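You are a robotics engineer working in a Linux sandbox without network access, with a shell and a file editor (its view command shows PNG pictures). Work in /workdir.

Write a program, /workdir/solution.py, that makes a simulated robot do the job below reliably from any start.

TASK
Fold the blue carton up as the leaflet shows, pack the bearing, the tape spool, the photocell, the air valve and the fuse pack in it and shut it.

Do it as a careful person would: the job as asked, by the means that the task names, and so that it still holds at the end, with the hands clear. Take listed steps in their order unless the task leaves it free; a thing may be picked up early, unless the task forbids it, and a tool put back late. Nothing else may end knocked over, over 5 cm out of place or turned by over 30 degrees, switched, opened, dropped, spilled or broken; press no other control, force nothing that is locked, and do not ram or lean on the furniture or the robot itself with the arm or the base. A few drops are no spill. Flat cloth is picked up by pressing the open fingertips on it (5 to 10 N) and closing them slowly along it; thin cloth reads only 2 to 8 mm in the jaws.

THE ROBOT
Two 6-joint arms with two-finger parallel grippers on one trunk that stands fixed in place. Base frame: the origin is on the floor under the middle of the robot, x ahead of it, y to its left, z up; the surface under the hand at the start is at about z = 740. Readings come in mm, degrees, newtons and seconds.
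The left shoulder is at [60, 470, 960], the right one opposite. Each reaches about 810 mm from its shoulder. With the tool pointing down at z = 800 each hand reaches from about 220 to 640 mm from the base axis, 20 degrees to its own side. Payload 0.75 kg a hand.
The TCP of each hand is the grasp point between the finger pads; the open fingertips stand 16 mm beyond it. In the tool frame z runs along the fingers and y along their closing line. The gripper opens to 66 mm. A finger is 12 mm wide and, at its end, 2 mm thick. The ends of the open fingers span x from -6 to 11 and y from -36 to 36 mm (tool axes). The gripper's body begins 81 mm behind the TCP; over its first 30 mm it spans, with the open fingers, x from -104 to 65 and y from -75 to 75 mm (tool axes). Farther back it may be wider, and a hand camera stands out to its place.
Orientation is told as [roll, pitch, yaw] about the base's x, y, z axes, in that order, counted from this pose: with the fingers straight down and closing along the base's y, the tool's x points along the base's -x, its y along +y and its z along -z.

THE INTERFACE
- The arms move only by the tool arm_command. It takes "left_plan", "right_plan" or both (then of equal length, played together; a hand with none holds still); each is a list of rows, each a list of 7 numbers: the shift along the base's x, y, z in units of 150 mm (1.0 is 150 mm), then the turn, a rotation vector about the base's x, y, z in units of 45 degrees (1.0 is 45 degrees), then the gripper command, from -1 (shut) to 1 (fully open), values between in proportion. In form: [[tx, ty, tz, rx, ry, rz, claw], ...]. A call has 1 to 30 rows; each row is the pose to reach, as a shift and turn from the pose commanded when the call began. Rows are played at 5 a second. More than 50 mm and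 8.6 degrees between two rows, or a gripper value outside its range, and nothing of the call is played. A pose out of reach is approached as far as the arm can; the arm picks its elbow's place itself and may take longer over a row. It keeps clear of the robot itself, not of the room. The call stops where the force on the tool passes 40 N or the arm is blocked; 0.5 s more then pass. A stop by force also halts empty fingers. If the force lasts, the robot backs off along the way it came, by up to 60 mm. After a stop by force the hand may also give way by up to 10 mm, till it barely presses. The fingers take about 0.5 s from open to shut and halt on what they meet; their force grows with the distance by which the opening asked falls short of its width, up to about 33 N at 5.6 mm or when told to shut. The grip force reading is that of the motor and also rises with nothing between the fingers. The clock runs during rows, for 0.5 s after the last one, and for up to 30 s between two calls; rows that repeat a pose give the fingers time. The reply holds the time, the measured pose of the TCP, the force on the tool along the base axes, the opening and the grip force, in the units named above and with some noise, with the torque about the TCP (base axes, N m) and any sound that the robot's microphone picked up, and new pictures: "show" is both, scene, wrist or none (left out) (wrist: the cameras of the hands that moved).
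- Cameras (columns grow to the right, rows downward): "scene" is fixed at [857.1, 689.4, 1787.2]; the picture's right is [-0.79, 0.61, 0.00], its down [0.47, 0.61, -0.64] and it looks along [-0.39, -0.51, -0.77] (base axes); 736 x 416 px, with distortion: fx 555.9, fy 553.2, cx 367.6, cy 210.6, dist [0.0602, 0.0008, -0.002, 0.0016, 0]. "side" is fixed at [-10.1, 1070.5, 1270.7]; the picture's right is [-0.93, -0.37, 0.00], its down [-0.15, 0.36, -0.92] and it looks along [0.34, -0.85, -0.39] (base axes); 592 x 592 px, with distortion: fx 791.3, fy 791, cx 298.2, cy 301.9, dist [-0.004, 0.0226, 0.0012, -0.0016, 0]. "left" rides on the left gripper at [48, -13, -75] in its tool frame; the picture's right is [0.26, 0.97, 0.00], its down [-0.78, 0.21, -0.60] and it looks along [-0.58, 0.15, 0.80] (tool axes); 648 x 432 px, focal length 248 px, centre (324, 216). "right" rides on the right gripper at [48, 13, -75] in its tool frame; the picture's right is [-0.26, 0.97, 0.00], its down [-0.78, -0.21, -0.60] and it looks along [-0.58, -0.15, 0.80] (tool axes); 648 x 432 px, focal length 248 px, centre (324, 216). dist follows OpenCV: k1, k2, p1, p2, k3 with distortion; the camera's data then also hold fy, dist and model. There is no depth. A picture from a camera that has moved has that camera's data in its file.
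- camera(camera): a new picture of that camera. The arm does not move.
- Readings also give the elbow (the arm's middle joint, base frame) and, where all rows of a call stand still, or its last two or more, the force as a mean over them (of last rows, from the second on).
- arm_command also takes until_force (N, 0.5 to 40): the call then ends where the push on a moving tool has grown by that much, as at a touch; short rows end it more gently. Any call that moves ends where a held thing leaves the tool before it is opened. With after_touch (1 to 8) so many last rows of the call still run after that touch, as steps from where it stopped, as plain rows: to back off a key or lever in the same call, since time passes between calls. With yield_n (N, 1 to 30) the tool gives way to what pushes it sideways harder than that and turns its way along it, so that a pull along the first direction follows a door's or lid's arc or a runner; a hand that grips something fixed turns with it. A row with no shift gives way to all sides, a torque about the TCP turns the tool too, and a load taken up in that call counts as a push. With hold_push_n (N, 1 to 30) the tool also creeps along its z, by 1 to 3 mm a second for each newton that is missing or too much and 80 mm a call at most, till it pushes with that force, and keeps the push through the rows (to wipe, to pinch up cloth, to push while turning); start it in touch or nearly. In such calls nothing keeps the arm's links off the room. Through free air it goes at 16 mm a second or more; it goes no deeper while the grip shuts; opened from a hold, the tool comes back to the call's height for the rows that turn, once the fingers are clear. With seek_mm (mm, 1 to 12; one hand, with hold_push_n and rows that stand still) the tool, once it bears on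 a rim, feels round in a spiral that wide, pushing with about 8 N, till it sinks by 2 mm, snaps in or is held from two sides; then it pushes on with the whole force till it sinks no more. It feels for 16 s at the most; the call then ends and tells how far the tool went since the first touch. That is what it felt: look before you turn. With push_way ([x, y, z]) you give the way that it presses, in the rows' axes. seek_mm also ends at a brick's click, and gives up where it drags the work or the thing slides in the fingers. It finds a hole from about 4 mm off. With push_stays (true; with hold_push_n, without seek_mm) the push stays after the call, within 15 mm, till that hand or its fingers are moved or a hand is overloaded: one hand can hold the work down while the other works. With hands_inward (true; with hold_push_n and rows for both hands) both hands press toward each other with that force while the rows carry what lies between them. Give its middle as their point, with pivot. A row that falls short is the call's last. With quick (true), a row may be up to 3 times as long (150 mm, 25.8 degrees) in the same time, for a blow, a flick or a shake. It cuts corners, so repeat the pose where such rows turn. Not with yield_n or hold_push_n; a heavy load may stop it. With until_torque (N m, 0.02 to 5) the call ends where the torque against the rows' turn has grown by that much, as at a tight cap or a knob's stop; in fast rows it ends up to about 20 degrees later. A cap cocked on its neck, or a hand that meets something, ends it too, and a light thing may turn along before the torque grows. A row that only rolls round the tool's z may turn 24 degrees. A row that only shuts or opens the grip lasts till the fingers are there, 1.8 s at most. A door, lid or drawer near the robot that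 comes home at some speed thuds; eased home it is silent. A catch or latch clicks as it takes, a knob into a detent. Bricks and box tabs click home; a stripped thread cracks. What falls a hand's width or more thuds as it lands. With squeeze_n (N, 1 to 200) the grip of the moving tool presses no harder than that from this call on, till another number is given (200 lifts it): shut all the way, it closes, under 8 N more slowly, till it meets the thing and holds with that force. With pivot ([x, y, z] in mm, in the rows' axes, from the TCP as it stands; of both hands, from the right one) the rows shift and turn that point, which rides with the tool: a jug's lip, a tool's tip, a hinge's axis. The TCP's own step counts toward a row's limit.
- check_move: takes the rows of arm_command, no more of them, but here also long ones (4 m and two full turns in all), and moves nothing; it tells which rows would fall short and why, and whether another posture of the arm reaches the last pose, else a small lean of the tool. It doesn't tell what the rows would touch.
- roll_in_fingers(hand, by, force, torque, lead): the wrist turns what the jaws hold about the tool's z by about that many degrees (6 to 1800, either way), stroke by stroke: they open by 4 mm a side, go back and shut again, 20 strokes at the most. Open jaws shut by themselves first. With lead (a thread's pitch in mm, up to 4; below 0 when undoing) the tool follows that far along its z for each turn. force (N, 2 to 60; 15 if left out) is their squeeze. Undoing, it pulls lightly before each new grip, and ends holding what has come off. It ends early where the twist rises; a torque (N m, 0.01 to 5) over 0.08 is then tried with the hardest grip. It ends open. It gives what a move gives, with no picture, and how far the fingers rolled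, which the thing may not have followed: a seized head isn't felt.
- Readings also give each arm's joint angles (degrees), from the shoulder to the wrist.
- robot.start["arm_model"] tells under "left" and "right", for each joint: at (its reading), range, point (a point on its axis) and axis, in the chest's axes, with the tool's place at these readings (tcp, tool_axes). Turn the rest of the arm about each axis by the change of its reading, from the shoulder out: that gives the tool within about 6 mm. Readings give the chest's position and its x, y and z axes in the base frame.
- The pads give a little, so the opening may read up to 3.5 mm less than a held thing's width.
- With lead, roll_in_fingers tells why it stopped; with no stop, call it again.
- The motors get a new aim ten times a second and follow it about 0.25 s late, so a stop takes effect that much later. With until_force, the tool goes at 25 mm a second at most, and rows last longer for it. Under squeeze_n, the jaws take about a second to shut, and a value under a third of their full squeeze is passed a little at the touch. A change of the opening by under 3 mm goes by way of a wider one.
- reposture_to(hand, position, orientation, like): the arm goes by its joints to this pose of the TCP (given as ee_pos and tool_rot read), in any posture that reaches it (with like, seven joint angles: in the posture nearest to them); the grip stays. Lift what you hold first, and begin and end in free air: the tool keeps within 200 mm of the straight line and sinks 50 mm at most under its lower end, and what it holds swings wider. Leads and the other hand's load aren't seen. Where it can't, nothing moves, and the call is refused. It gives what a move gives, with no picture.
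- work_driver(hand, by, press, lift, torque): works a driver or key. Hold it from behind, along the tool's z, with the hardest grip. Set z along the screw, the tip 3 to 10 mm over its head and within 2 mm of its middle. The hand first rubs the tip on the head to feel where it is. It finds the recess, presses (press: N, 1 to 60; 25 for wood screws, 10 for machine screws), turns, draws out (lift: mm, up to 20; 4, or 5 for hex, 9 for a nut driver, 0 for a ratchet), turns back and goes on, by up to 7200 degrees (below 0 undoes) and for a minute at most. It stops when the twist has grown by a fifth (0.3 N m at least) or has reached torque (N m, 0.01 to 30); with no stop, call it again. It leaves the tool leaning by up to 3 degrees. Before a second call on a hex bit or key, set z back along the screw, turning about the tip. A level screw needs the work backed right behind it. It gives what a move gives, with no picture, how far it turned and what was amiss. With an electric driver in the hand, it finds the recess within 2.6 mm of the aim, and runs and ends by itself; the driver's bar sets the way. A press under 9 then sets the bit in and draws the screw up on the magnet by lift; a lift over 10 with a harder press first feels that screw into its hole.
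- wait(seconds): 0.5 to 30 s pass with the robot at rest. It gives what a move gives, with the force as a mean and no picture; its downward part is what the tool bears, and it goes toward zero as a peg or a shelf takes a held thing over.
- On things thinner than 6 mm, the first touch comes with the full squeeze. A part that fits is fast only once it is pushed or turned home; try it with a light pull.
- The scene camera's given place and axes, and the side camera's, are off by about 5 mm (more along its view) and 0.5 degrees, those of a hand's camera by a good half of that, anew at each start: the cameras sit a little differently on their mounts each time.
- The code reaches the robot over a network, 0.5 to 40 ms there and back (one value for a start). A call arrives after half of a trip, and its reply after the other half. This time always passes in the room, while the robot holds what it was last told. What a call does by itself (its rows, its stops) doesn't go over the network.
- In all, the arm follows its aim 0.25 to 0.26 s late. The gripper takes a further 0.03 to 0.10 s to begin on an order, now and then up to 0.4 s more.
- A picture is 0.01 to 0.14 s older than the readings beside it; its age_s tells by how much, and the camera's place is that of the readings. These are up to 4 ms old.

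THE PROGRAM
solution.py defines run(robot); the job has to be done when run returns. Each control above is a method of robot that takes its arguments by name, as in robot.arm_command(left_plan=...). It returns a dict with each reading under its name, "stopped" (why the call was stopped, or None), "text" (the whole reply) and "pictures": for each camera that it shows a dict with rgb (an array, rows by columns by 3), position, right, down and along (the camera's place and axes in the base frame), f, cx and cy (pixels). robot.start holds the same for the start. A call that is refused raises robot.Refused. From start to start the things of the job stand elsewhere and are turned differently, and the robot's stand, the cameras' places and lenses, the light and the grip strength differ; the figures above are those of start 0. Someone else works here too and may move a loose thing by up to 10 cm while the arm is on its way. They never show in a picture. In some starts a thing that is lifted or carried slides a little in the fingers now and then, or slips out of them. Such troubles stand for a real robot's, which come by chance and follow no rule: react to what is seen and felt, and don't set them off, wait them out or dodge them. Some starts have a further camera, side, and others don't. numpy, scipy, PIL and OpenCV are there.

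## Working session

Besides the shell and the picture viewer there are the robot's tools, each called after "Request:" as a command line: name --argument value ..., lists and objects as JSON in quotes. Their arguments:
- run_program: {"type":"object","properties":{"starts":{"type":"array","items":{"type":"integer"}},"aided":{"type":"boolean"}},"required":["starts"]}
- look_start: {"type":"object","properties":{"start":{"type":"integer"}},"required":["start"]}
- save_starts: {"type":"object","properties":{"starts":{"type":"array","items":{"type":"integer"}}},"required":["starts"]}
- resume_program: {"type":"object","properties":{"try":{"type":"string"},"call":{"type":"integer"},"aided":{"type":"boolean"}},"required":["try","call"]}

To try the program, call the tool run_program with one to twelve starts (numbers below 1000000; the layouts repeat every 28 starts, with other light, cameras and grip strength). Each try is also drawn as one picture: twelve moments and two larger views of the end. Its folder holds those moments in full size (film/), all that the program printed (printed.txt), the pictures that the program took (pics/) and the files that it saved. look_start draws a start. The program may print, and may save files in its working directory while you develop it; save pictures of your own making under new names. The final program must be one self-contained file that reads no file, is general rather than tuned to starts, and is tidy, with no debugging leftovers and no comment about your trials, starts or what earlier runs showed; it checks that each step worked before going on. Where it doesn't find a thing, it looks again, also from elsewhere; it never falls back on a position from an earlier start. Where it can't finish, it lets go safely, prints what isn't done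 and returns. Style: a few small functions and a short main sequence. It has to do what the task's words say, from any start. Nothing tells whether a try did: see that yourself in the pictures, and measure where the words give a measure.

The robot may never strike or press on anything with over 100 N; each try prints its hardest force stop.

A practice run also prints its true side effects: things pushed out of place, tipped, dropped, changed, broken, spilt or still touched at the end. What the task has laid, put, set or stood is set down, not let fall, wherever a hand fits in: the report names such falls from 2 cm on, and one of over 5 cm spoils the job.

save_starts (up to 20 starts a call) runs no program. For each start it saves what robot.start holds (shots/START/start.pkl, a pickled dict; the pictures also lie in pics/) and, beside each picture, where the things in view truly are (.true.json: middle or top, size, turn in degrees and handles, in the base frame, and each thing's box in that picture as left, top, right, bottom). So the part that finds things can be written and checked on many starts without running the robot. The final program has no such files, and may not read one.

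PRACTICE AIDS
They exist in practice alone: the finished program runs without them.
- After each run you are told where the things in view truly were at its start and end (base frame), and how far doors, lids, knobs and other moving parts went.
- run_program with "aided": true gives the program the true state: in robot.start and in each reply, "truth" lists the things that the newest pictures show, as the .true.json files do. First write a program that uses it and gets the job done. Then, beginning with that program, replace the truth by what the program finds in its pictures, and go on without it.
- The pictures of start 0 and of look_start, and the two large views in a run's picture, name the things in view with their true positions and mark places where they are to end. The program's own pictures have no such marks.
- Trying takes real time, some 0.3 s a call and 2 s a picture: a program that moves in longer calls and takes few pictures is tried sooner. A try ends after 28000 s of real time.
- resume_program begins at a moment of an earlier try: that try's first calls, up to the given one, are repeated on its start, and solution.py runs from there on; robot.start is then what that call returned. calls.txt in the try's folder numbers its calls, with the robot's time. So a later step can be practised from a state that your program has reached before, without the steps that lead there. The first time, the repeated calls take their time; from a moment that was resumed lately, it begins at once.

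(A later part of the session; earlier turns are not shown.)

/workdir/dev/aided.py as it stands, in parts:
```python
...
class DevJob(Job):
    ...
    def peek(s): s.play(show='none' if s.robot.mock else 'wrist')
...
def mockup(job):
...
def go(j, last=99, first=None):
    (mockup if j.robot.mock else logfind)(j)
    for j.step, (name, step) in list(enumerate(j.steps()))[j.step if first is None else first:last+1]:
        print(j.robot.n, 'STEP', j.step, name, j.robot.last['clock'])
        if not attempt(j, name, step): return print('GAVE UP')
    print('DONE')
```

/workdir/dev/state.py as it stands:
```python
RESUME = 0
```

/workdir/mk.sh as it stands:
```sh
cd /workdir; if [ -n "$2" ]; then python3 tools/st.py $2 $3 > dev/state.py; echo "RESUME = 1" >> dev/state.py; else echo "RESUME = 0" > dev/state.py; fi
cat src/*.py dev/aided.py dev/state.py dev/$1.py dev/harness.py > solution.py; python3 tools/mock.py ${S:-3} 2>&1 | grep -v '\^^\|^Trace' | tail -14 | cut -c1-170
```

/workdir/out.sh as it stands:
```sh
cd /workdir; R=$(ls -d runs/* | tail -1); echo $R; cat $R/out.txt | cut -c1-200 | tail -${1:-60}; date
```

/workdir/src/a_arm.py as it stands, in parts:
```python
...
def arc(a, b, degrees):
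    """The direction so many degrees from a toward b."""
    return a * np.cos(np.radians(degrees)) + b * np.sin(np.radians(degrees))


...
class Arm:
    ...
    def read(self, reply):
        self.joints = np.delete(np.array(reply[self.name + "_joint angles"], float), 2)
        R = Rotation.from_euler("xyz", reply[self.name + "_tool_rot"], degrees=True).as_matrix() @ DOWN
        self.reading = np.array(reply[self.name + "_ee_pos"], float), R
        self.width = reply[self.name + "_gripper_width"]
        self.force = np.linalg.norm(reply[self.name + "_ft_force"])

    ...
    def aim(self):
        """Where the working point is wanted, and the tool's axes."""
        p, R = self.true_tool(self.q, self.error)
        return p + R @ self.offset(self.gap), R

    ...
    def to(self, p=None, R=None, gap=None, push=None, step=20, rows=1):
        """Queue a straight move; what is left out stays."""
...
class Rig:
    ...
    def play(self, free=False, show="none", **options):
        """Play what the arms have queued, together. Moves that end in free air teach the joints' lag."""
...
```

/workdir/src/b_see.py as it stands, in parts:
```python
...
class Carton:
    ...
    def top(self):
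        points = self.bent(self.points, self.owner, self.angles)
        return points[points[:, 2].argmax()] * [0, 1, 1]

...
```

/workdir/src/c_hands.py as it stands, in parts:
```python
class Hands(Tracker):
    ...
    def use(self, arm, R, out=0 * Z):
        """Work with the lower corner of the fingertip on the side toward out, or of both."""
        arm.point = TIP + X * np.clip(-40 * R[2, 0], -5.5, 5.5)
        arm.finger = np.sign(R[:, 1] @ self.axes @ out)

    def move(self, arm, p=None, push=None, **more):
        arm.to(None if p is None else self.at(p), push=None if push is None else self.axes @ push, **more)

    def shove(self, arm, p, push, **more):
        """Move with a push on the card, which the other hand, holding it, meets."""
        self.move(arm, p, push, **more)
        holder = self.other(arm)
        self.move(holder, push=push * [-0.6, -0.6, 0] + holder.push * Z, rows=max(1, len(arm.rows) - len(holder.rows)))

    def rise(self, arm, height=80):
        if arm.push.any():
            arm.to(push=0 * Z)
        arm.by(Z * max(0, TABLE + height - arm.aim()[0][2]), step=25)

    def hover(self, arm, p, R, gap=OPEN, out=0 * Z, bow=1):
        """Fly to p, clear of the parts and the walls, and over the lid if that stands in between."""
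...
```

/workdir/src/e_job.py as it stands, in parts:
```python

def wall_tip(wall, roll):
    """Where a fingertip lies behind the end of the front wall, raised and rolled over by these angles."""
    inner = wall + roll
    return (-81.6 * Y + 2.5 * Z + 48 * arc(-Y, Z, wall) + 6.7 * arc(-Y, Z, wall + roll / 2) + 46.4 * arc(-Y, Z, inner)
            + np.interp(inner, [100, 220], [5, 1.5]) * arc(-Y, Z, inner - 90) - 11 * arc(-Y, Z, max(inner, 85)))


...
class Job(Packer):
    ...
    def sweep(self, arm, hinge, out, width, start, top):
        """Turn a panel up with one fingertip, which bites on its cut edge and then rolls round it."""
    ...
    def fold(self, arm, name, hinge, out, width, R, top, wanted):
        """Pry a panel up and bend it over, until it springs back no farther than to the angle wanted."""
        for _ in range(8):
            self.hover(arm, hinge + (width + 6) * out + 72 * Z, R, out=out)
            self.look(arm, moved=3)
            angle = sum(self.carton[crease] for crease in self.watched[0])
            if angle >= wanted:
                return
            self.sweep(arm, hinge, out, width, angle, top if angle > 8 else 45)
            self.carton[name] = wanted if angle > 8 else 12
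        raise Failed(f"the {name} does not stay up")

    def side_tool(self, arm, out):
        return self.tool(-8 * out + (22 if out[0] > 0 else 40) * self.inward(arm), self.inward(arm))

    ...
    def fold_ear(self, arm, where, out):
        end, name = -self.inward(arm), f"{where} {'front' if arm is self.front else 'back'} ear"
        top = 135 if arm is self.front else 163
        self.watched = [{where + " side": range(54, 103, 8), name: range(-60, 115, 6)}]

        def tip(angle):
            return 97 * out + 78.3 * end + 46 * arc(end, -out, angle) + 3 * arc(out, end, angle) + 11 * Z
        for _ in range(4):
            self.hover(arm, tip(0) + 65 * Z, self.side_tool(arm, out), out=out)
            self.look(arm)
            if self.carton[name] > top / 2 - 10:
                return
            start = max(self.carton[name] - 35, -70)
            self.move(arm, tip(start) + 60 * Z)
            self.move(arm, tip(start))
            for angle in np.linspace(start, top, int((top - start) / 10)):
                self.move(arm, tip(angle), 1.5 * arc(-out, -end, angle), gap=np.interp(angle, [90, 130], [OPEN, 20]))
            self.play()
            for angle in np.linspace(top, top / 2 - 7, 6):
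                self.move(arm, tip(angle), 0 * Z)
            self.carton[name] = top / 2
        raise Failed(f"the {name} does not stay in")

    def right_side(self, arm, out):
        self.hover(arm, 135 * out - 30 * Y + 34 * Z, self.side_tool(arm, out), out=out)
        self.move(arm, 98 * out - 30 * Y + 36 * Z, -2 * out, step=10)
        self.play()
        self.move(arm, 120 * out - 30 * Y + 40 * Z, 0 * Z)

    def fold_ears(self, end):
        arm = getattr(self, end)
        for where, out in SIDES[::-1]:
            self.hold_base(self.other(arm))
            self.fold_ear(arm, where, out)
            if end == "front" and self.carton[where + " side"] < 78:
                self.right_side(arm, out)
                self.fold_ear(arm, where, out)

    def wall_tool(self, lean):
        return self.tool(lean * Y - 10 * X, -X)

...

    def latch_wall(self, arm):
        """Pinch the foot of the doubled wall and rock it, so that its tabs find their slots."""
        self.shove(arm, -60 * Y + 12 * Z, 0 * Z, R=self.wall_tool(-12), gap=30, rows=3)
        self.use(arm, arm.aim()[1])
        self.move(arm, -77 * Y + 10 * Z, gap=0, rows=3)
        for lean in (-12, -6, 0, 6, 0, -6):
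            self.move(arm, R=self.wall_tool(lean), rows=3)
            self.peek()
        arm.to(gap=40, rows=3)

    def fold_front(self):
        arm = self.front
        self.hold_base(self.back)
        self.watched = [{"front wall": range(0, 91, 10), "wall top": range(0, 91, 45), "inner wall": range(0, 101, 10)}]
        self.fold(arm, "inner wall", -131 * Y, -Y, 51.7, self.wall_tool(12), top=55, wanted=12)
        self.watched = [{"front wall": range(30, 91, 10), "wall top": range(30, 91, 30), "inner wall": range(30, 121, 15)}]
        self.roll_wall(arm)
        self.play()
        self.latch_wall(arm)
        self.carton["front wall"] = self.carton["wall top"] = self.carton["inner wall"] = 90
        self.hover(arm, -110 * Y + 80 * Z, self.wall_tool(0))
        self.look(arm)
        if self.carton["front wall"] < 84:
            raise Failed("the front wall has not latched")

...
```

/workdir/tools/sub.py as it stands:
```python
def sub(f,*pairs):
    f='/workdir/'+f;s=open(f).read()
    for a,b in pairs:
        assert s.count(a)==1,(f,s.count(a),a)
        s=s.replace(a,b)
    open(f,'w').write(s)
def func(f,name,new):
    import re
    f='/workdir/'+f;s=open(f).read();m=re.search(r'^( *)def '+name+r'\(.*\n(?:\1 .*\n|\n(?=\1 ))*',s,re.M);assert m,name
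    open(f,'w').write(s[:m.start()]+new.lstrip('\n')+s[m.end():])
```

```bash
cd /workdir && for r in 031 032 033 034 035; do echo == $r; grep "wt=\|iw=\|fw=" runs/${r}_start3/out.txt | cut -c1-150 | sed 's/r [-0-9,]* e [-0-9,]* F [-0-9,]* w0\/[0-9]* //' | tail -22; done; sed -n 143,168p dev/old_job.py
```

```text
== 031
== 032
== 033
59 pry l 14,-127,80 e 13,18,1 F 1,-1,-4 w66/0 [403, 12, 741, 177, 0] fw=6 wt=-2
63 roll l 6,-54,69 e 6,-1,-10 F 5,-5,1 w38/0 iw=-1
== 034
59 pry l 21,-124,72 e 20,28,-2 F 0,-1,-5 w66/0 [402, 13, 741, 177, 0] wt=12 iw=2
62 roll l -0,-85,94 e -0,4,2 F 5,-6,2 w0/26 [403, 13, 741, 177, 0] iw=12 wt=30 fw=70 lfe=84
63 roll l 3,-50,75 e 3,4,-4 F 6,-5,6 w38/1 iw=19 wt=39 fw=91 lfe=98 rfe=94
64 roll l 3,-42,55 e 3,2,-5 F 2,-2,6 w45/0 wt=65 iw=24 lfe=102 rfe=97 ls=85
65 roll l 2,-45,32 e 2,0,-6 F 5,-5,4 w42/0 wt=88 iw=35 lfe=94 rfe=94 ls=89
66 roll l 4,-52,21 e 4,0,-6 F -2,3,6 w34/1 iw=44 wt=97 fw=89 lfe=90 rfe=90
67 roll l 3,-61,15 e 3,1,-4 F -1,4,6 w26/2 iw=62
68 roll l 4,-66,15 e 4,8,-0 F -4,6,-4 w18/28 iw=83 wt=83
69 roll l 3,-66,15 e 3,7,-0 F 12,-12,7 w17/25 iw=89 wt=78
70 roll l 3,-73,15 e 3,0,-0 F 0,-0,1 w40/1 [404, 13, 741, 177, 0] iw=75 fw=88 wt=76
71 roll l -1,-71,82 e -1,3,2 F -1,0,-4 w39/0 iw=46 wt=51 fw=50 lfe=82 rfe=87
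== 035
67 main l 3,-57,14 e 3,3,2 F 11,-11,6 w31/5 iw=56 fw=89 wt=97 lfe=90 rfe=90
68 main l 0,-76,18 e 0,1,8 F 8,-8,21 w18/28 [404, 13, 741, 177, 0] iw=99 fw=91 wt=71 lfe=92 rfe=92
69 main l -1,-78,17 e -1,-1,7 F -2,2,4 w9/33 [405, 12, 741, 177, 0] iw=111 wt=69 lfe=90 rfe=90
71 main l -1,-78,17 e -1,-1,7 F -3,3,4 w9/33 iw=113 wt=66
72 main l -1,-78,16 e -1,-1,6 F 12,-13,15 w8/32 iw=106 wt=74
73 main l -2,-78,16 e -2,-1,6 F 13,-14,13 w9/33 [405, 12, 741, 176, 0] iw=101 wt=80
74 main l -2,-78,16 e -2,-1,6 F -3,4,-1 w40/0 fw=90
    def roll(self, arm):
        def tip(wall, roll):
            inner = wall + roll
            return (-81.6 * Y + 2.5 * Z + 48 * arc(-Y, Z, wall) + 6.7 * arc(-Y, Z, wall + roll / 2) + 46.4 * arc(-Y, Z, inner)
                    + np.interp(inner, [100, 220], [5, 1.5]) * arc(-Y, Z, inner - 90) - 11 * arc(-Y, Z, max(inner, 85)))
        self.pry(arm, -81.6 * Y, -Y, 101.1, self.tool(12 * Y - 10 * X, -X), 45, 16, 310)
        self.shove(arm, -200 * Y + 45 * Z, 0 * Z)
        self.play()
        self.hover(arm, tip(15, 0) - 12 * Y, self.tool(22 * Y - 10 * X, -X), 0, Y)
        for wall, roll in np.linspace((15, 0), (80, 20), 9):
            self.shove(arm, tip(wall, roll), 3 * arc(Z, Y, wall + roll) - np.interp(wall, [30, 60], [8, 0]) * arc(-Y, Z, wall), rows=3 if wall == 15 else 1)
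        self.peek()
        for roll in range(30, 181, 10):
            wall = np.interp(roll, [20, 60, 180], [80, 87, 90])
            p = tip(wall, roll)
            self.shove(arm, p, 8 * arc(Z, Y, min(180, wall + roll + 25)) * (roll < 165),
                       R=self.tool(np.interp(roll, [30, 130], [22, 0]) * Y - 10 * X, -X), gap=p[1] + 83 + (180 - roll) / 15)
            if roll in (60, 90, 120, 140, 160, 180): self.peek()
        self.shove(arm, None, 0 * Z, gap=0, rows=2)
        self.peek()
        self.use(arm, arm.aim()[1])
        arm.to(gap=40, rows=3)
        self.peek()
        self.rise(arm)
        self.peek()
```

```bash
cd /workdir && cat > dev/i1.py <<'E'
def main(j):
    if j.robot.mock: mockup(j)
    arm = j.front
    j.move(arm, R=j.wall_tool(0), rows=3); j.peek()
    for f in (6, 12, 18, 24):
        j.move(arm, push=-f*Z, rows=3); j.peek()
    j.move(arm, push=0*Z)
    arm.to(gap=40, rows=3); j.peek()
    j.rise(arm); j.peek()
E
sh mk.sh i1 060_start3 80; head -5 runs/060_start3/calls.txt; grep -c . runs/060_start3/calls.txt
```

```text
ok 87 calls 8 s
1 1.0 s reposture_to
2 2.0 s reposture_to
3 3.3 s arm_command
4 5.1 s arm_command
5 7.0 s arm_command
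88
```

Request:
resume_program --try "060_start3" --call 80 --aided true

```text
start 3: the program ran to its end; ended at 234 s after 7 calls; force stops 0; side effects: kit box is still touched; picture: runs/061_start3/film.png
truly, at the start (base frame, mm): blue carton middle [396.0, 20.0, 741.0], turned 173.0 degrees; bearing middle [374.0, 360.0, 749.0], turned -137.0 degrees; blue carton inside top [396.0, 19.0, 743.0], turned 173.0 degrees; tape spool middle [529.0, 282.0, 749.0], turned 66.0 degrees; photocell middle [266.0, 235.0, 749.0], turned -103.0 degrees; air valve middle [468.0, -368.0, 750.0], turned -5.0 degrees; fuse pack middle [299.0, -407.0, 749.0], turned -82.0 degrees; blue carton right front ear middle [291.0, 142.0, 741.0], turned to -0.0 degrees (shut 90.0, open 0.0); blue carton front wall middle [410.0, 125.0, 741.0], turned to -0.0 degrees (shut 90.0, open 0.0); blue carton wall top middle [414.0, 152.0, 741.0], turned to -0.0 degrees (shut 90.0, open 0.0); blue carton inner wall middle [417.0, 179.0, 741.0], turned to 0.0 degrees (shut 90.0, open 0.0); blue carton right side middle [277.0, 36.0, 741.0], turned to 0.0 degrees (shut 90.0, open 0.0); blue carton right lid wing middle [260.0, -173.0, 741.0], turned to 0.0 degrees (shut 90.0, open 0.0); blue carton lid middle [370.0, -184.0, 741.0], turned to 0.0 degrees (shut 90.0, open 0.0); blue carton back wall middle [383.0, -85.0, 741.0], turned to -0.0 degrees (shut 90.0, open 0.0); blue carton right back ear middle [263.0, -68.0, 741.0], turned to 0.0 degrees (shut 90.0, open 0.0)
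truly, at the end (base frame, mm): blue carton middle [399.0, 10.0, 741.0], turned 177.0 degrees; bearing middle [374.0, 360.0, 749.0], turned -137.0 degrees; blue carton inside top [399.0, 8.0, 743.0], turned 177.0 degrees; tape spool middle [529.0, 282.0, 749.0], turned 66.0 degrees; photocell middle [266.0, 235.0, 749.0], turned -103.0 degrees; air valve middle [471.0, -403.0, 750.0], turned -4.0 degrees; fuse pack middle [299.0, -407.0, 749.0], turned -82.0 degrees; blue carton inner wall middle [404.0, 101.0, 796.0], turned to 70.1 degrees (shut 90.0, open 0.0); blue carton wall top middle [405.0, 122.0, 782.0], turned to 33.0 degrees (shut 90.0, open 0.0); blue carton back wall middle [394.0, -96.0, 742.0], turned to 0.2 degrees (shut 90.0, open 0.0); blue carton front wall middle [404.0, 107.0, 760.0], turned to 51.2 degrees (shut 90.0, open 0.0); blue carton right back ear middle [325.0, -64.0, 766.0], turned to 90.0 degrees (shut 90.0, open 0.0); blue carton left back ear middle [466.0, -73.0, 766.0], turned to 87.4 degrees (shut 90.0, open 0.0); blue carton left front ear middle [472.0, 87.0, 767.0], turned to 85.7 degrees (shut 90.0, open 0.0); blue carton right front ear middle [336.0, 94.0, 766.0], turned to 85.9 degrees (shut 90.0, open 0.0); blue carton right side middle [302.0, 15.0, 766.0], turned to 88.2 degrees (shut 90.0, open 0.0)
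truly, parts that move: blue carton right front ear turns from 90 (shut) to 0 (open) degrees: -0 at the start, -78.9 to 160.3 on the way, 85.9 at the end; blue carton front wall turns from 90 (shut) to 0 (open) degrees: -0 at the start, -0 to 92.1 on the way, 51.2 at the end; blue carton wall top turns from 90 (shut) to 0 (open) degrees: -0 at the start, -0 to 59.7 on the way, 33 at the end; blue carton inner wall turns from 90 (shut) to 0 (open) degrees: 0 at the start, -0.9 to 121.6 on the way, 70.1 at the end; blue carton right side turns from 90 (shut) to 0 (open) degrees: 0 at the start, 0 to 161.3 on the way, 88.2 at the end; blue carton right lid wing turns from 90 (shut) to 0 (open) degrees: 0 at the start, 0 to 0 on the way, 0 at the end; blue carton lid turns from 90 (shut) to 0 (open) degrees: 0 at the start, -0.2 to 0 on the way, -0.1 at the end; blue carton back wall turns from 90 (shut) to 0 (open) degrees: -0 at the start, -0 to 0.3 on the way, 0.2 at the end
```

```bash
cd /workdir && sh out.sh 30
```

```text
runs/061_start3
81 main l -0,-77,14 e -0,0,4 F -5,5,1 w8/22 iw=121 fw=91 wt=58 rs=88
82 main l -0,-77,14 e -0,0,4 F -4,4,6 w8/22
83 main l -0,-77,13 e -0,0,3 F -4,4,9 w8/22
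84 main l -0,-77,13 e -0,0,3 F -2,2,15 w8/22
85 main l -0,-77,13 e -0,0,3 F -1,3,20 w8/22 iw=120 wt=60
86 main l 0,-75,14 e 0,2,4 F -1,2,-2 w40/1 fw=88 iw=108 wt=48
87 main l -0,-79,78 e -0,-2,-2 F -1,-0,-4 w40/0 iw=70 wt=33 fw=51 lfe=86 rfe=86
clock 234.4
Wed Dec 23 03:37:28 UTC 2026
```

```bash
cd /workdir && python3 - <<'E'
exec(open('tools/sub.py').read())
func('src/e_job.py','right_side','''
    def right_side(self, arm, where, out):
        """Push a side upright, or its ear would stand in the way of the front wall's top."""
        for force in (2.5, 3.5, 5):
            if self.carton[where + " side"] > 87:
                return
            self.hover(arm, 135 * out - 30 * Y + 34 * Z, self.side_tool(arm, out), out=out)
            self.shove(arm, 97 * out - 30 * Y + 36 * Z, -force * out, step=10)
            self.peek()
            self.shove(arm, 120 * out - 30 * Y + 40 * Z, 0 * Z)
            self.fold_ear(arm, where, out)
''')
sub('src/e_job.py',('''            if end == "front" and self.carton[where + " side"] < 78:
                self.right_side(arm, out)
                self.fold_ear(arm, where, out)
''','''            if end == "front":
                self.right_side(arm, where, out)
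'''),('self.sweep(arm, hinge, out, width, angle, top if angle > 8 else 45)','self.sweep(arm, hinge, out, width, angle, top if angle > 8 or top < 90 else 45)'),('top=55, wanted=12','top=66, wanted=12'))
func('src/e_job.py','latch_wall','''
    def latch_wall(self, arm):
        """Pinch the foot of the doubled wall and press down, till its tabs click into their slots."""
        self.shove(arm, -60 * Y + 12 * Z, 0 * Z, R=self.wall_tool(-12), gap=30, rows=3)
        self.use(arm, arm.aim()[1])
        self.move(arm, -77 * Y + 12 * Z, gap=0, rows=3)
        for lean, force in ((-8, 0), (0, 6), (3, 12), (-3, 16), (3, 20), (-3, 20)):
            self.move(arm, push=-force * Z, R=self.wall_tool(lean), rows=3)
            if "click" in self.play(show="wrist")["text"]:
                break
        self.move(arm, push=0 * Z)
        arm.to(gap=40, rows=3)
''')
E
cat > dev/i2.py <<'E'
TRIES = 1
def main(j): go(j, 5, 4)
E
sh mk.sh i2 060_start3 65
```

```text
ok 96 calls 84 s
```

Request:
resume_program --try "060_start3" --call 65 --aided true

```text
start 3: the program ran to its end; ended at 237 s after 17 calls; force stops 1, the hardest at 40 N; side effects: none; picture: runs/062_start3/film.png
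truly, at the start (base frame, mm): blue carton middle [396.0, 20.0, 741.0], turned 173.0 degrees; bearing middle [374.0, 360.0, 749.0], turned -137.0 degrees; blue carton inside top [396.0, 19.0, 743.0], turned 173.0 degrees; tape spool middle [529.0, 282.0, 749.0], turned 66.0 degrees; photocell middle [266.0, 235.0, 749.0], turned -103.0 degrees; air valve middle [468.0, -368.0, 750.0], turned -5.0 degrees; fuse pack middle [299.0, -407.0, 749.0], turned -82.0 degrees; blue carton right front ear middle [291.0, 142.0, 741.0], turned to -0.0 degrees (shut 90.0, open 0.0); blue carton front wall middle [410.0, 125.0, 741.0], turned to -0.0 degrees (shut 90.0, open 0.0); blue carton wall top middle [414.0, 152.0, 741.0], turned to -0.0 degrees (shut 90.0, open 0.0); blue carton inner wall middle [417.0, 179.0, 741.0], turned to 0.0 degrees (shut 90.0, open 0.0); blue carton right side middle [277.0, 36.0, 741.0], turned to 0.0 degrees (shut 90.0, open 0.0); blue carton right lid wing middle [260.0, -173.0, 741.0], turned to 0.0 degrees (shut 90.0, open 0.0); blue carton lid middle [370.0, -184.0, 741.0], turned to 0.0 degrees (shut 90.0, open 0.0); blue carton back wall middle [383.0, -85.0, 741.0], turned to -0.0 degrees (shut 90.0, open 0.0); blue carton right back ear middle [263.0, -68.0, 741.0], turned to 0.0 degrees (shut 90.0, open 0.0)
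truly, at the end (base frame, mm): blue carton middle [399.0, -10.0, 741.0], turned 177.0 degrees; bearing middle [374.0, 360.0, 749.0], turned -137.0 degrees; blue carton inside top [399.0, -12.0, 743.0], turned 177.0 degrees; tape spool middle [529.0, 282.0, 749.0], turned 66.0 degrees; photocell middle [266.0, 235.0, 749.0], turned -103.0 degrees; air valve middle [471.0, -403.0, 750.0], turned -4.0 degrees; fuse pack middle [299.0, -407.0, 749.0], turned -82.0 degrees; blue carton inner wall middle [405.0, 110.0, 797.0], turned to 34.5 degrees (shut 90.0, open 0.0); blue carton wall top middle [405.0, 113.0, 770.0], turned to 34.2 degrees (shut 90.0, open 0.0); blue carton front wall middle [404.0, 92.0, 754.0], turned to 32.3 degrees (shut 90.0, open 0.0); blue carton left front ear middle [470.0, 68.0, 766.0], turned to 84.3 degrees (shut 90.0, open 0.0); blue carton right front ear middle [336.0, 73.0, 765.0], turned to 85.9 degrees (shut 90.0, open 0.0); blue carton right back ear middle [326.0, -85.0, 765.0], turned to 89.7 degrees (shut 90.0, open 0.0); blue carton left back ear middle [465.0, -93.0, 766.0], turned to 87.2 degrees (shut 90.0, open 0.0); blue carton right side middle [303.0, -5.0, 766.0], turned to 90.2 degrees (shut 90.0, open 0.0); blue carton left side middle [496.0, -15.0, 766.0], turned to 89.2 degrees (shut 90.0, open 0.0)
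truly, parts that move: blue carton right front ear turns from 90 (shut) to 0 (open) degrees: -0 at the start, -78.9 to 160.3 on the way, 85.9 at the end; blue carton front wall turns from 90 (shut) to 0 (open) degrees: -0 at the start, -0.1 to 69.5 on the way, 32.3 at the end; blue carton wall top turns from 90 (shut) to 0 (open) degrees: -0 at the start, -0 to 70.7 on the way, 34.2 at the end; blue carton inner wall turns from 90 (shut) to 0 (open) degrees: 0 at the start, -0.1 to 68.1 on the way, 34.5 at the end; blue carton right side turns from 90 (shut) to 0 (open) degrees: 0 at the start, 0 to 161.3 on the way, 90.2 at the end; blue carton right lid wing turns from 90 (shut) to 0 (open) degrees: 0 at the start, 0 to 0 on the way, 0 at the end; blue carton lid turns from 90 (shut) to 0 (open) degrees: 0 at the start, -0.2 to 0 on the way, -0.1 at the end; blue carton back wall turns from 90 (shut) to 0 (open) degrees: -0 at the start, -0 to 0.3 on the way, 0 at the end
```

```bash
cd /workdir && sh out.sh 70 | sed 's/[rl] -\?[0-9],[34][0-9],[0-9] e [-0-9,]* F [-0-9,]* w0\/[0-9]* //'
```

```text
runs/062_start3
65 STEP 4 fold the front ears in 184.2
66 fold_ear l -99,-123,76 e 1,1,0 F 7,-3,2 w66/0 [397, 11, 741, 178, 0] rs=80
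66 FIT l ok (174, 157) pose 404,14,178 err 7,3,-0 wob -0,-0,-1 fs 78/77 ffe 77/75
67 right_side l -95,-27,35 e 2,3,-1 F -14,8,-5 w66/0 ls=92 rfe=82
68 fold_ear l -100,-124,76 e 0,-0,-0 F -1,1,3 w66/0 [397, 12, 741, 178, 0] ls=91
68 FIT l ok (186, 167) pose 405,15,178 err 8,3,0 wob -0,-0,-0 fs 92/91 ffe 78/75
69 fold_ear l 100,-124,76 e -0,0,-0 F -2,1,2 w66/0
69 FIT l ok (249, 240) pose 402,14,179 err 5,2,1 wob 0,0,-1 ns 82/80 nfe 83/82
70 right_side l 96,-32,36 e -1,-2,0 F 6,-6,4 w66/1 rs=92
71 fold_ear l 100,-124,77 e -0,0,1 F 3,-3,2 w66/0
71 FIT l ok (257, 262) pose 402,14,179 err 5,2,1 wob 0,0,-0 ns 92/92 nfe 82/82
71 STEP 5 fold and latch the front wall 205.7
72 fold l -1,-189,72 e -1,-0,0 F 3,-3,2 w66/0
72 FIT l ok (76, 76) pose 403,14,178 err 6,2,0 wob -0,-0,-0 fw -1/-0 wt -2/0 iw 0/0
73 touch l -0,-189,1 e -0,0,-0 F 2,-1,14 w66/0
74 sweep l 4,-180,1 e 4,2,0 F 6,-18,6 w66/1
75 sweep l 2,-157,44 e 1,-6,-2 F 6,-11,6 w56/4 [397, 11, 741, 178, 0] iw=38 wt=23
76 fold l -1,-189,74 e -1,0,2 F 3,-2,2 w66/0 iw=15 wt=6
76 FIT l ok (79, 79) pose 404,13,178 err 7,2,0 wob -0,0,0 fw -1/-0 wt -1/6 iw 22/15
77 roll_wall l 1,-56,73 e 1,-3,-5 F 4,-5,5 w38/0 [398, 11, 741, 178, 0] iw=62 wt=25 fw=70 lfe=85 rfe=87 rs=86
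78 roll_wall l 0,-47,59 e 0,-3,-1 F 8,-9,16 w45/2 [398, 10, 741, 178, 0] iw=68 wt=47 fw=59 rfe=86
79 roll_wall l 0,-45,52 e 0,0,13 F 18,-19,31 w44/5 iw=48 wt=71 lfe=90 rfe=90 rs=90
80 roll_wall l -1,-47,52 e -1,9,30 F -1,1,3 w42/1 [399, 9, 741, 177, 0] iw=50 wt=68 fw=56 lfe=88 rfe=88
80    !! stopped in row 2 (left hand): the force on the tool passed its limit at 40 N (the readings are from after the stop); the commanded pose is now the measured one
Could not fold and latch the front wall: stopped in row 2 (left hand): the force on the tool passed its limit at 40 N (the readings are from after the stop); the commanded pose is now the measured one
81 let_go l 2,-54,115 e 2,-1,-5 F -0,0,-4 w52/0
82 let_go r -1,40,115 e 1,-0,-5 F 0,1,-4 w10/0
GAVE UP
clock 236.8
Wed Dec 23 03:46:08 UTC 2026
```

```bash
cd /workdir && python3 - <<'E'
exec(open('tools/sub.py').read())
import re
func('src/e_job.py','wall_tip','')
func('src/e_job.py','roll_wall','''
    def raise_wall(self, arm):
        """From under its end, stand the front wall up, and let it spring back half way."""
        self.hover(arm, -186 * Y + 9 * Z, self.wall_tool(30), 0, Y)
        for angle in range(6, 113, 7):
            push = 3 * arc(Z, Y, angle) - np.interp(angle, [20, 50], [6, -1]) * arc(-Y, Z, angle)
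            self.shove(arm, -81.6 * Y + (90 - angle / 9) * arc(-Y, Z, angle), push, rows=3 if angle == 6 else 1)
            if angle in (6, 27, 55, 83): self.peek()  # dev
        self.peek()
        self.shove(arm, -120 * Y + 70 * Z, 0 * Z)
        self.move(arm, -160 * Y + 50 * Z)

    def roll_wall(self, arm):
        """One fingertip stands the front wall up, while the other strokes its upper half over the ears."""
        self.hover(arm, -160 * Y + 48 * Z, self.wall_tool(40), 40, Y)
        for y, z, lean, gap, push in ((-98, 60, 40, 40, 3 * Y), (-80, 66, 40, 40, 6 * Y), (-61, 60, 40, 31, 7 * Y - 8 * Z),
                                      (-57, 49, 28, 31, 4 * Y - 11 * Z), (-55, 35, 14, 30, -9 * Z),
                                      (-58, 20, 0, 27, -2 * Y - 4 * Z), (-62, 13, -12, 28, -3 * Y)):
            self.shove(arm, y * Y + z * Z, push, R=self.wall_tool(lean), gap=gap, step=10, rows=3)
            self.peek()  # dev
''')
func('src/e_job.py','latch_wall','''
    def latch_wall(self, arm):
        """Pinch the foot of the doubled wall and press down, till its tabs click into their slots."""
        self.shove(arm, -73 * Y + 14 * Z, -8 * Y, gap=16, rows=3)
        self.peek()  # dev
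        self.use(arm, arm.aim()[1])
        for lean, push in ((-10, -8 * Y), (-4, -6 * Y), (0, -8 * Z), (3, -14 * Z), (-3, -18 * Z), (3, -20 * Z)):
            self.shove(arm, -78 * Y + 13 * Z, push, R=self.wall_tool(lean), gap=0, rows=3)
            if "click" in self.play(show="wrist")["text"]:
                break
        self.shove(arm, None, 0 * Z)
        arm.to(gap=40, rows=3)
''')
sub('src/e_job.py',('''        self.roll_wall(arm)
        self.play()
''','''        self.raise_wall(arm)
        self.peek()  # dev
        self.roll_wall(arm)
'''))
s=open('src/e_job.py').read(); open('src/e_job.py','w').write('\n\n'+s.lstrip('\n'))
E
cat > dev/i2.py <<'E'
TRIES = 1
def main(j): go(j, 5, 5)
E
cat > o.sh <<'E'
sh /workdir/out.sh ${1:-70} | sed 's/[rl] -\?[0-9],[34][0-9],[0-9] e [-0-9,]* F [-0-9,]* w0\/[0-9]* \?//; s/-0\([, ]\)/0\1/g'
E
sh mk.sh i2 062_start3 76
```

```text
ok 98 calls 32 s
```

Request:
resume_program --try "062_start3" --call 76 --aided true

```text
start 3: the program ran to its end; ended at 247 s after 14 calls; force stops 1, the hardest at 40 N; side effects: none; picture: runs/063_start3/film.png
truly, at the start (base frame, mm): blue carton middle [396.0, 20.0, 741.0], turned 173.0 degrees; bearing middle [374.0, 360.0, 749.0], turned -137.0 degrees; blue carton inside top [396.0, 19.0, 743.0], turned 173.0 degrees; tape spool middle [529.0, 282.0, 749.0], turned 66.0 degrees; photocell middle [266.0, 235.0, 749.0], turned -103.0 degrees; air valve middle [468.0, -368.0, 750.0], turned -5.0 degrees; fuse pack middle [299.0, -407.0, 749.0], turned -82.0 degrees; blue carton right front ear middle [291.0, 142.0, 741.0], turned to -0.0 degrees (shut 90.0, open 0.0); blue carton front wall middle [410.0, 125.0, 741.0], turned to -0.0 degrees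 (shut 90.0, open 0.0); blue carton wall top middle [414.0, 152.0, 741.0], turned to -0.0 degrees (shut 90.0, open 0.0); blue carton inner wall middle [417.0, 179.0, 741.0], turned to 0.0 degrees (shut 90.0, open 0.0); blue carton right side middle [277.0, 36.0, 741.0], turned to 0.0 degrees (shut 90.0, open 0.0); blue carton right lid wing middle [260.0, -173.0, 741.0], turned to 0.0 degrees (shut 90.0, open 0.0); blue carton lid middle [370.0, -184.0, 741.0], turned to 0.0 degrees (shut 90.0, open 0.0); blue carton back wall middle [383.0, -85.0, 741.0], turned to -0.0 degrees (shut 90.0, open 0.0); blue carton right back ear middle [263.0, -68.0, 741.0], turned to 0.0 degrees (shut 90.0, open 0.0)
truly, at the end (base frame, mm): blue carton middle [402.0, 7.0, 741.0], turned 176.0 degrees; bearing middle [374.0, 360.0, 749.0], turned -137.0 degrees; blue carton inside top [402.0, 5.0, 743.0], turned 176.0 degrees; tape spool middle [529.0, 282.0, 749.0], turned 66.0 degrees; photocell middle [266.0, 235.0, 749.0], turned -103.0 degrees; air valve middle [471.0, -403.0, 750.0], turned -4.0 degrees; fuse pack middle [299.0, -407.0, 749.0], turned -82.0 degrees; blue carton inner wall middle [409.0, 117.0, 811.0], turned to 16.5 degrees (shut 90.0, open 0.0); blue carton wall top middle [409.0, 117.0, 784.0], turned to 21.3 degrees (shut 90.0, open 0.0); blue carton front wall middle [408.0, 102.0, 761.0], turned to 54.3 degrees (shut 90.0, open 0.0); blue carton right front ear middle [332.0, 93.0, 772.0], turned to 82.6 degrees (shut 90.0, open 0.0); blue carton left front ear middle [484.0, 87.0, 773.0], turned to 76.6 degrees (shut 90.0, open 0.0); blue carton right back ear middle [320.0, -66.0, 772.0], turned to 89.9 degrees (shut 90.0, open 0.0); blue carton left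 back ear middle [475.0, -77.0, 773.0], turned to 87.4 degrees (shut 90.0, open 0.0); blue carton back wall middle [395.0, -99.0, 741.0], turned to 0.0 degrees (shut 90.0, open 0.0); blue carton right side middle [299.0, 13.0, 765.0], turned to 74.8 degrees (shut 90.0, open 0.0)
truly, parts that move: blue carton right front ear turns from 90 (shut) to 0 (open) degrees: -0 at the start, -0 to 147.7 on the way, 82.6 at the end; blue carton front wall turns from 90 (shut) to 0 (open) degrees: -0 at the start, -0.1 to 101.5 on the way, 54.3 at the end; blue carton wall top turns from 90 (shut) to 0 (open) degrees: -0 at the start, -0 to 46.1 on the way, 21.3 at the end; blue carton inner wall turns from 90 (shut) to 0 (open) degrees: 0 at the start, -0.1 to 37.9 on the way, 16.5 at the end; blue carton right side turns from 90 (shut) to 0 (open) degrees: 0 at the start, 0 to 92 on the way, 74.8 at the end; blue carton right lid wing turns from 90 (shut) to 0 (open) degrees: 0 at the start, 0 to 0 on the way, 0 at the end; blue carton lid turns from 90 (shut) to 0 (open) degrees: 0 at the start, 0 to 0 on the way, 0 at the end; blue carton back wall turns from 90 (shut) to 0 (open) degrees: -0 at the start, -0 to 0.2 on the way, 0 at the end
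```

```bash
cd /workdir && sh o.sh
```

```text
runs/063_start3
76 STEP 5 fold and latch the front wall 221.3
77 fold l -2,-188,74 e -2,1,2 F 1,-1,3 w66/0 iw=15 wt=6
77 FIT l ok (78, 78) pose 403,13,178 err 6,2,0 wob 0,0,0 fw -1/0 wt -1/6 iw 22/15
78 raise_wall l -3,-178,11 e -3,-8,2 F 8,-15,7 w0/26 [399, 10, 741, 177, 0]
79 raise_wall l -3,-159,41 e -3,0,2 F -1,-4,-4 w0/25 [399, 9, 741, 177, 0] iw=33 wt=19 fw=6
80 raise_wall l -3,-131,70 e -3,-2,1 F 1,-4,-5 w0/26 wt=21 fw=30 lfe=77 rs=88 ls=85
81 raise_wall l -2,-89,85 e -2,2,5 F 4,-6,3 w0/26 wt=20 fw=63 lfe=84 rfe=86 rs=86
82 raise_wall l -1,-49,78 e -1,5,6 F 5,-6,5 w0/26 fw=91 lfe=92 rfe=90
83 fold_front l -1,-159,50 e -1,1,0 F -2,0,2 w0/26 iw=16 wt=9 fw=43 ls=81 lfe=77
84 roll_wall l 0,-96,62 e 0,2,2 F 6,-5,4 w40/0 [399, 10, 741, 177, 0] fw=74 lfe=86 rfe=88
85 roll_wall l 4,-75,67 e 4,5,1 F 5,-7,3 w40/0 wt=11 fw=91 rfe=90 lfe=91
86 roll_wall l 4,-59,57 e 4,2,-3 F 4,-8,8 w31/0 wt=39 fw=99 iw=29 lfe=132 rfe=148 rs=77
87 roll_wall l 2,-55,56 e 2,2,7 F 16,-19,29 w31/0 [400, 8, 741, 177, 0] wt=46 iw=22 fw=101 lfe=136 rs=75
88 roll_wall l 1,-54,56 e 1,1,21 F -3,1,4 w31/0 [401, 8, 741, 176, 0] iw=24 lfe=140 rs=74
88    !! stopped in row 3 (left hand): the force on the tool passed its limit at 40 N (the readings are from after the stop); the commanded pose is now the measured one
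Could not fold and latch the front wall: stopped in row 3 (left hand): the force on the tool passed its limit at 40 N (the readings are from after the stop); the commanded pose is now the measured one
89 let_go l -1,-57,117 e -2,-3,-3 F -1,1,-5 w41/0
90 let_go r -2,44,115 e 0,2,-5 F 1,0,-5 w10/0
GAVE UP
clock 246.6
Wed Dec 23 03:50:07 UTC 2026
```

```bash
cd /workdir && python3 - <<'E'
exec(open('tools/sub.py').read())
func('src/e_job.py','raise_wall','')
func('src/e_job.py','roll_wall','''
    def roll_wall(self, arm):
        """One fingertip raises the front wall and strokes it over the ears, while the other keeps it upright."""
        self.hover(arm, -186 * Y + 9 * Z, self.wall_tool(30), 0, Y)
        for y, z, lean, gap, *push in ((-171, 11, 30, 0, 6, 2), (-157, 39, 32, 0, 6, 0), (-128, 64, 36, 30, 3, 1),
                                       (-95, 74, 40, 66, 3, 0), (-65, 76, 40, 66, 4, -2), (-48, 69, 38, 58, 3, -5),
                                       (-42, 55, 30, 52, 2, -7), (-43, 40, 20, 46, 0, -8), (-49, 26, 8, 37, -2, -6),
                                       (-56, 17, -4, 32, -3, -3), (-62, 13, -12, 30, -4, 0), (-73, 14, -12, 16, -8, 0)):
            self.shove(arm, y * Y + z * Z, np.r_[0, push], R=self.wall_tool(lean), gap=gap, step=12, rows=2)
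            self.peek()  # dev
''')
sub('src/e_job.py',('''        self.raise_wall(arm)
        self.peek()  # dev
''',''),('''        self.shove(arm, -73 * Y + 14 * Z, -8 * Y, gap=16, rows=3)
        self.peek()  # dev
''',''),('self.wall_tool(12), top=66','self.wall_tool(25), top=55'),
('        top = 135 if arm is self.front else 163\n',''),('> top / 2 - 10:','> 70:'),('np.linspace(start, top, int((top - start) / 10))','np.linspace(start, 163, int((163 - start) / 10))'),('np.linspace(top, top / 2 - 7, 6)','np.linspace(163, 75, 6)'),('self.carton[name] = top / 2','self.carton[name] = 85'))
s=open('src/e_job.py').read(); open('src/e_job.py','w').write(s.replace('\n\n\n    def','\n\n    def'))
E
cat > dev/i2.py <<'E'
TRIES = 1
def main(j): go(j, 5)
E
sh mk.sh i2 060_start3 59
```

```text
ok 101 calls 102 s
```

Request:
resume_program --try "060_start3" --call 59 --aided true

```text
start 3: the program ran to its end; ended at 245 s after 30 calls; force stops 0; side effects: kit box front is still touched; kit box inner is still touched; picture: runs/064_start3/film.png
truly, at the start (base frame, mm): blue carton middle [396.0, 20.0, 741.0], turned 173.0 degrees; bearing middle [374.0, 360.0, 749.0], turned -137.0 degrees; blue carton inside top [396.0, 19.0, 743.0], turned 173.0 degrees; tape spool middle [529.0, 282.0, 749.0], turned 66.0 degrees; photocell middle [266.0, 235.0, 749.0], turned -103.0 degrees; air valve middle [468.0, -368.0, 750.0], turned -5.0 degrees; fuse pack middle [299.0, -407.0, 749.0], turned -82.0 degrees; blue carton right front ear middle [291.0, 142.0, 741.0], turned to -0.0 degrees (shut 90.0, open 0.0); blue carton front wall middle [410.0, 125.0, 741.0], turned to -0.0 degrees (shut 90.0, open 0.0); blue carton wall top middle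 [414.0, 152.0, 741.0], turned to -0.0 degrees (shut 90.0, open 0.0); blue carton inner wall middle [417.0, 179.0, 741.0], turned to 0.0 degrees (shut 90.0, open 0.0); blue carton right side middle [277.0, 36.0, 741.0], turned to 0.0 degrees (shut 90.0, open 0.0); blue carton right lid wing middle [260.0, -173.0, 741.0], turned to 0.0 degrees (shut 90.0, open 0.0); blue carton lid middle [370.0, -184.0, 741.0], turned to 0.0 degrees (shut 90.0, open 0.0); blue carton back wall middle [383.0, -85.0, 741.0], turned to -0.0 degrees (shut 90.0, open 0.0); blue carton right back ear middle [263.0, -68.0, 741.0], turned to 0.0 degrees (shut 90.0, open 0.0)
truly, at the end (base frame, mm): blue carton middle [403.0, 21.0, 790.0], turned 178.0 degrees; bearing middle [374.0, 360.0, 749.0], turned -137.0 degrees; blue carton inside top [403.0, 18.0, 791.0], turned 178.0 degrees; tape spool middle [529.0, 282.0, 749.0], turned 66.0 degrees; photocell middle [266.0, 235.0, 749.0], turned -103.0 degrees; air valve middle [471.0, -403.0, 750.0], turned -4.0 degrees; fuse pack middle [299.0, -407.0, 749.0], turned -82.0 degrees; blue carton inner wall middle [405.0, 83.0, 868.0], turned to 57.3 degrees (shut 90.0, open 0.0); blue carton wall top middle [406.0, 108.0, 871.0], turned to 63.8 degrees (shut 90.0, open 0.0); blue carton front wall middle [406.0, 103.0, 846.0], turned to 47.8 degrees (shut 90.0, open 0.0); blue carton left front ear middle [472.0, 81.0, 844.0], turned to 87.1 degrees (shut 90.0, open 0.0); blue carton right front ear middle [339.0, 86.0, 843.0], turned to 88.5 degrees (shut 90.0, open 0.0); blue carton right back ear middle [331.0, -58.0, 780.0], turned to 89.4 degrees (shut 90.0, open 0.0); blue carton right side middle [306.0, 15.0, 812.0], turned to 91.7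 degrees (shut 90.0, open 0.0); blue carton left back ear middle [469.0, -65.0, 780.0], turned to 86.9 degrees (shut 90.0, open 0.0); blue carton left side middle [499.0, 7.0, 813.0], turned to 89.7 degrees (shut 90.0, open 0.0)
truly, parts that move: blue carton right front ear turns from 90 (shut) to 0 (open) degrees: -0 at the start, -78.9 to 169.6 on the way, 88.5 at the end; blue carton front wall turns from 90 (shut) to 0 (open) degrees: -0 at the start, -0 to 86.4 on the way, 47.8 at the end; blue carton wall top turns from 90 (shut) to 0 (open) degrees: -0 at the start, -0.2 to 91.6 on the way, 63.8 at the end; blue carton inner wall turns from 90 (shut) to 0 (open) degrees: 0 at the start, 0 to 64.9 on the way, 57.3 at the end; blue carton right side turns from 90 (shut) to 0 (open) degrees: 0 at the start, 0 to 161.3 on the way, 91.7 at the end; blue carton right lid wing turns from 90 (shut) to 0 (open) degrees: 0 at the start, 0 to 0 on the way, 0 at the end; blue carton lid turns from 90 (shut) to 0 (open) degrees: 0 at the start, -0.2 to 0 on the way, -0.1 at the end; blue carton back wall turns from 90 (shut) to 0 (open) degrees: -0 at the start, -0 to 27 on the way, 27 at the end
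```

```bash
cd /workdir && sh o.sh | grep -v FIT
```

```text
runs/064_start3
59 STEP 4 fold the front ears in 158.2
60 fold_ear l -98,-123,77 e 2,2,1 F 7,-4,2 w66/0 [396, 10, 741, 178, 0]
61 fold_ear l -82,-38,12 e -1,-3,1 F 9,-6,4 w20/0
62 fold_ear l -100,-124,76 e 0,0,0 F 8,-3,1 w66/0 lfe=86 ls=72
63 right_side l -96,-27,34 e 1,3,-2 F -14,9,-6 w66/1 [397, 11, 741, 178, 0] ls=92
64 fold_ear l -99,-124,76 e 1,1,0 F -2,1,2 w66/0 ls=91
65 fold_ear l 99,-123,78 e -1,1,2 F -1,1,2 w66/0
66 fold_ear l 81,-34,11 e 0,1,0 F -5,4,-4 w20/0
67 fold_ear l 99,-124,76 e -1,0,0 F -1,0,3 w66/0 rfe=88 rs=75
68 right_side l 95,-31,37 e -2,-1,1 F 7,-7,3 w66/1 rs=92
69 fold_ear l 99,-125,76 e -1,-1,0 F 4,-5,2 w66/0
69 STEP 5 fold and latch the front wall 201.0
70 fold l 1,-189,72 e 1,0,0 F 4,-2,2 w66/0
71 touch l -1,-188,1 e -1,1,0 F 1,-1,12 w65/0
72 sweep l 0,-181,2 e 0,1,0 F 6,-16,8 w66/0
73 sweep l 16,-143,41 e 15,17,-3 F -2,1,-5 w63/0 [397, 12, 741, 178, 0]
74 fold l -1,-189,73 e -1,0,1 F 1,-1,3 w66/0
75 touch l -1,-189,2 e -1,0,1 F 2,-1,10 w65/0
76 sweep l 0,-182,2 e 0,1,0 F 5,-16,4 w66/0
77 sweep l 0,-163,42 e 0,-3,-1 F -1,-10,3 w63/3 iw=16 wt=36
78 fold l -2,-187,73 e -2,1,1 F 2,-2,2 w66/0 iw=1 wt=13
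79 roll_wall l -5,-180,12 e -5,-9,1 F 9,-15,6 w0/25 [399, 10, 741, 177, 0]
80 roll_wall l -5,-160,42 e -5,-3,3 F 0,-8,0 w0/25 [399, 10, 741, 176, 0] iw=15 wt=40
81 roll_wall l -4,-131,64 e -4,-3,0 F -2,-2,-5 w29/0 wt=57 fw=17
82 roll_wall l -3,-96,76 e -3,-1,2 F 3,-6,3 w66/0 iw=13 wt=67 fw=40
83 roll_wall l -1,-64,77 e -1,1,1 F 4,-5,3 w66/0 fw=64 lfe=88
84 roll_wall l 0,-48,67 e 0,0,-2 F 2,-5,4 w58/0 wt=74 fw=74 rfe=89
85 roll_wall l 0,-43,50 e 0,-1,-5 F 4,-4,5 w52/0 wt=92 fw=77 lfe=89
86 roll_wall l -1,-44,38 e -1,-1,-2 F 4,-4,9 w46/1 iw=52 wt=70 fw=80 lfe=91
87 roll_wall l -1,-48,21 e -1,1,-5 F -6,7,0 w37/1 [399, 10, 741, 177, 0] iw=65 fw=86 wt=78 lfe=89
87    !! stopped in row 2 (left hand): the held thing left the tool; the commanded pose is now the measured one
Could not fold and latch the front wall: stopped in row 2 (left hand): the held thing left the tool; the commanded pose is now the measured one
88 let_go l 1,-49,111 e 1,-1,-9 F -2,4,-12 w48/6
89 let_go r -2,41,115 e 0,1,-5 F 1,0,-4 w9/0
GAVE UP
clock 244.7
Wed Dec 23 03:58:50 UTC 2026
```

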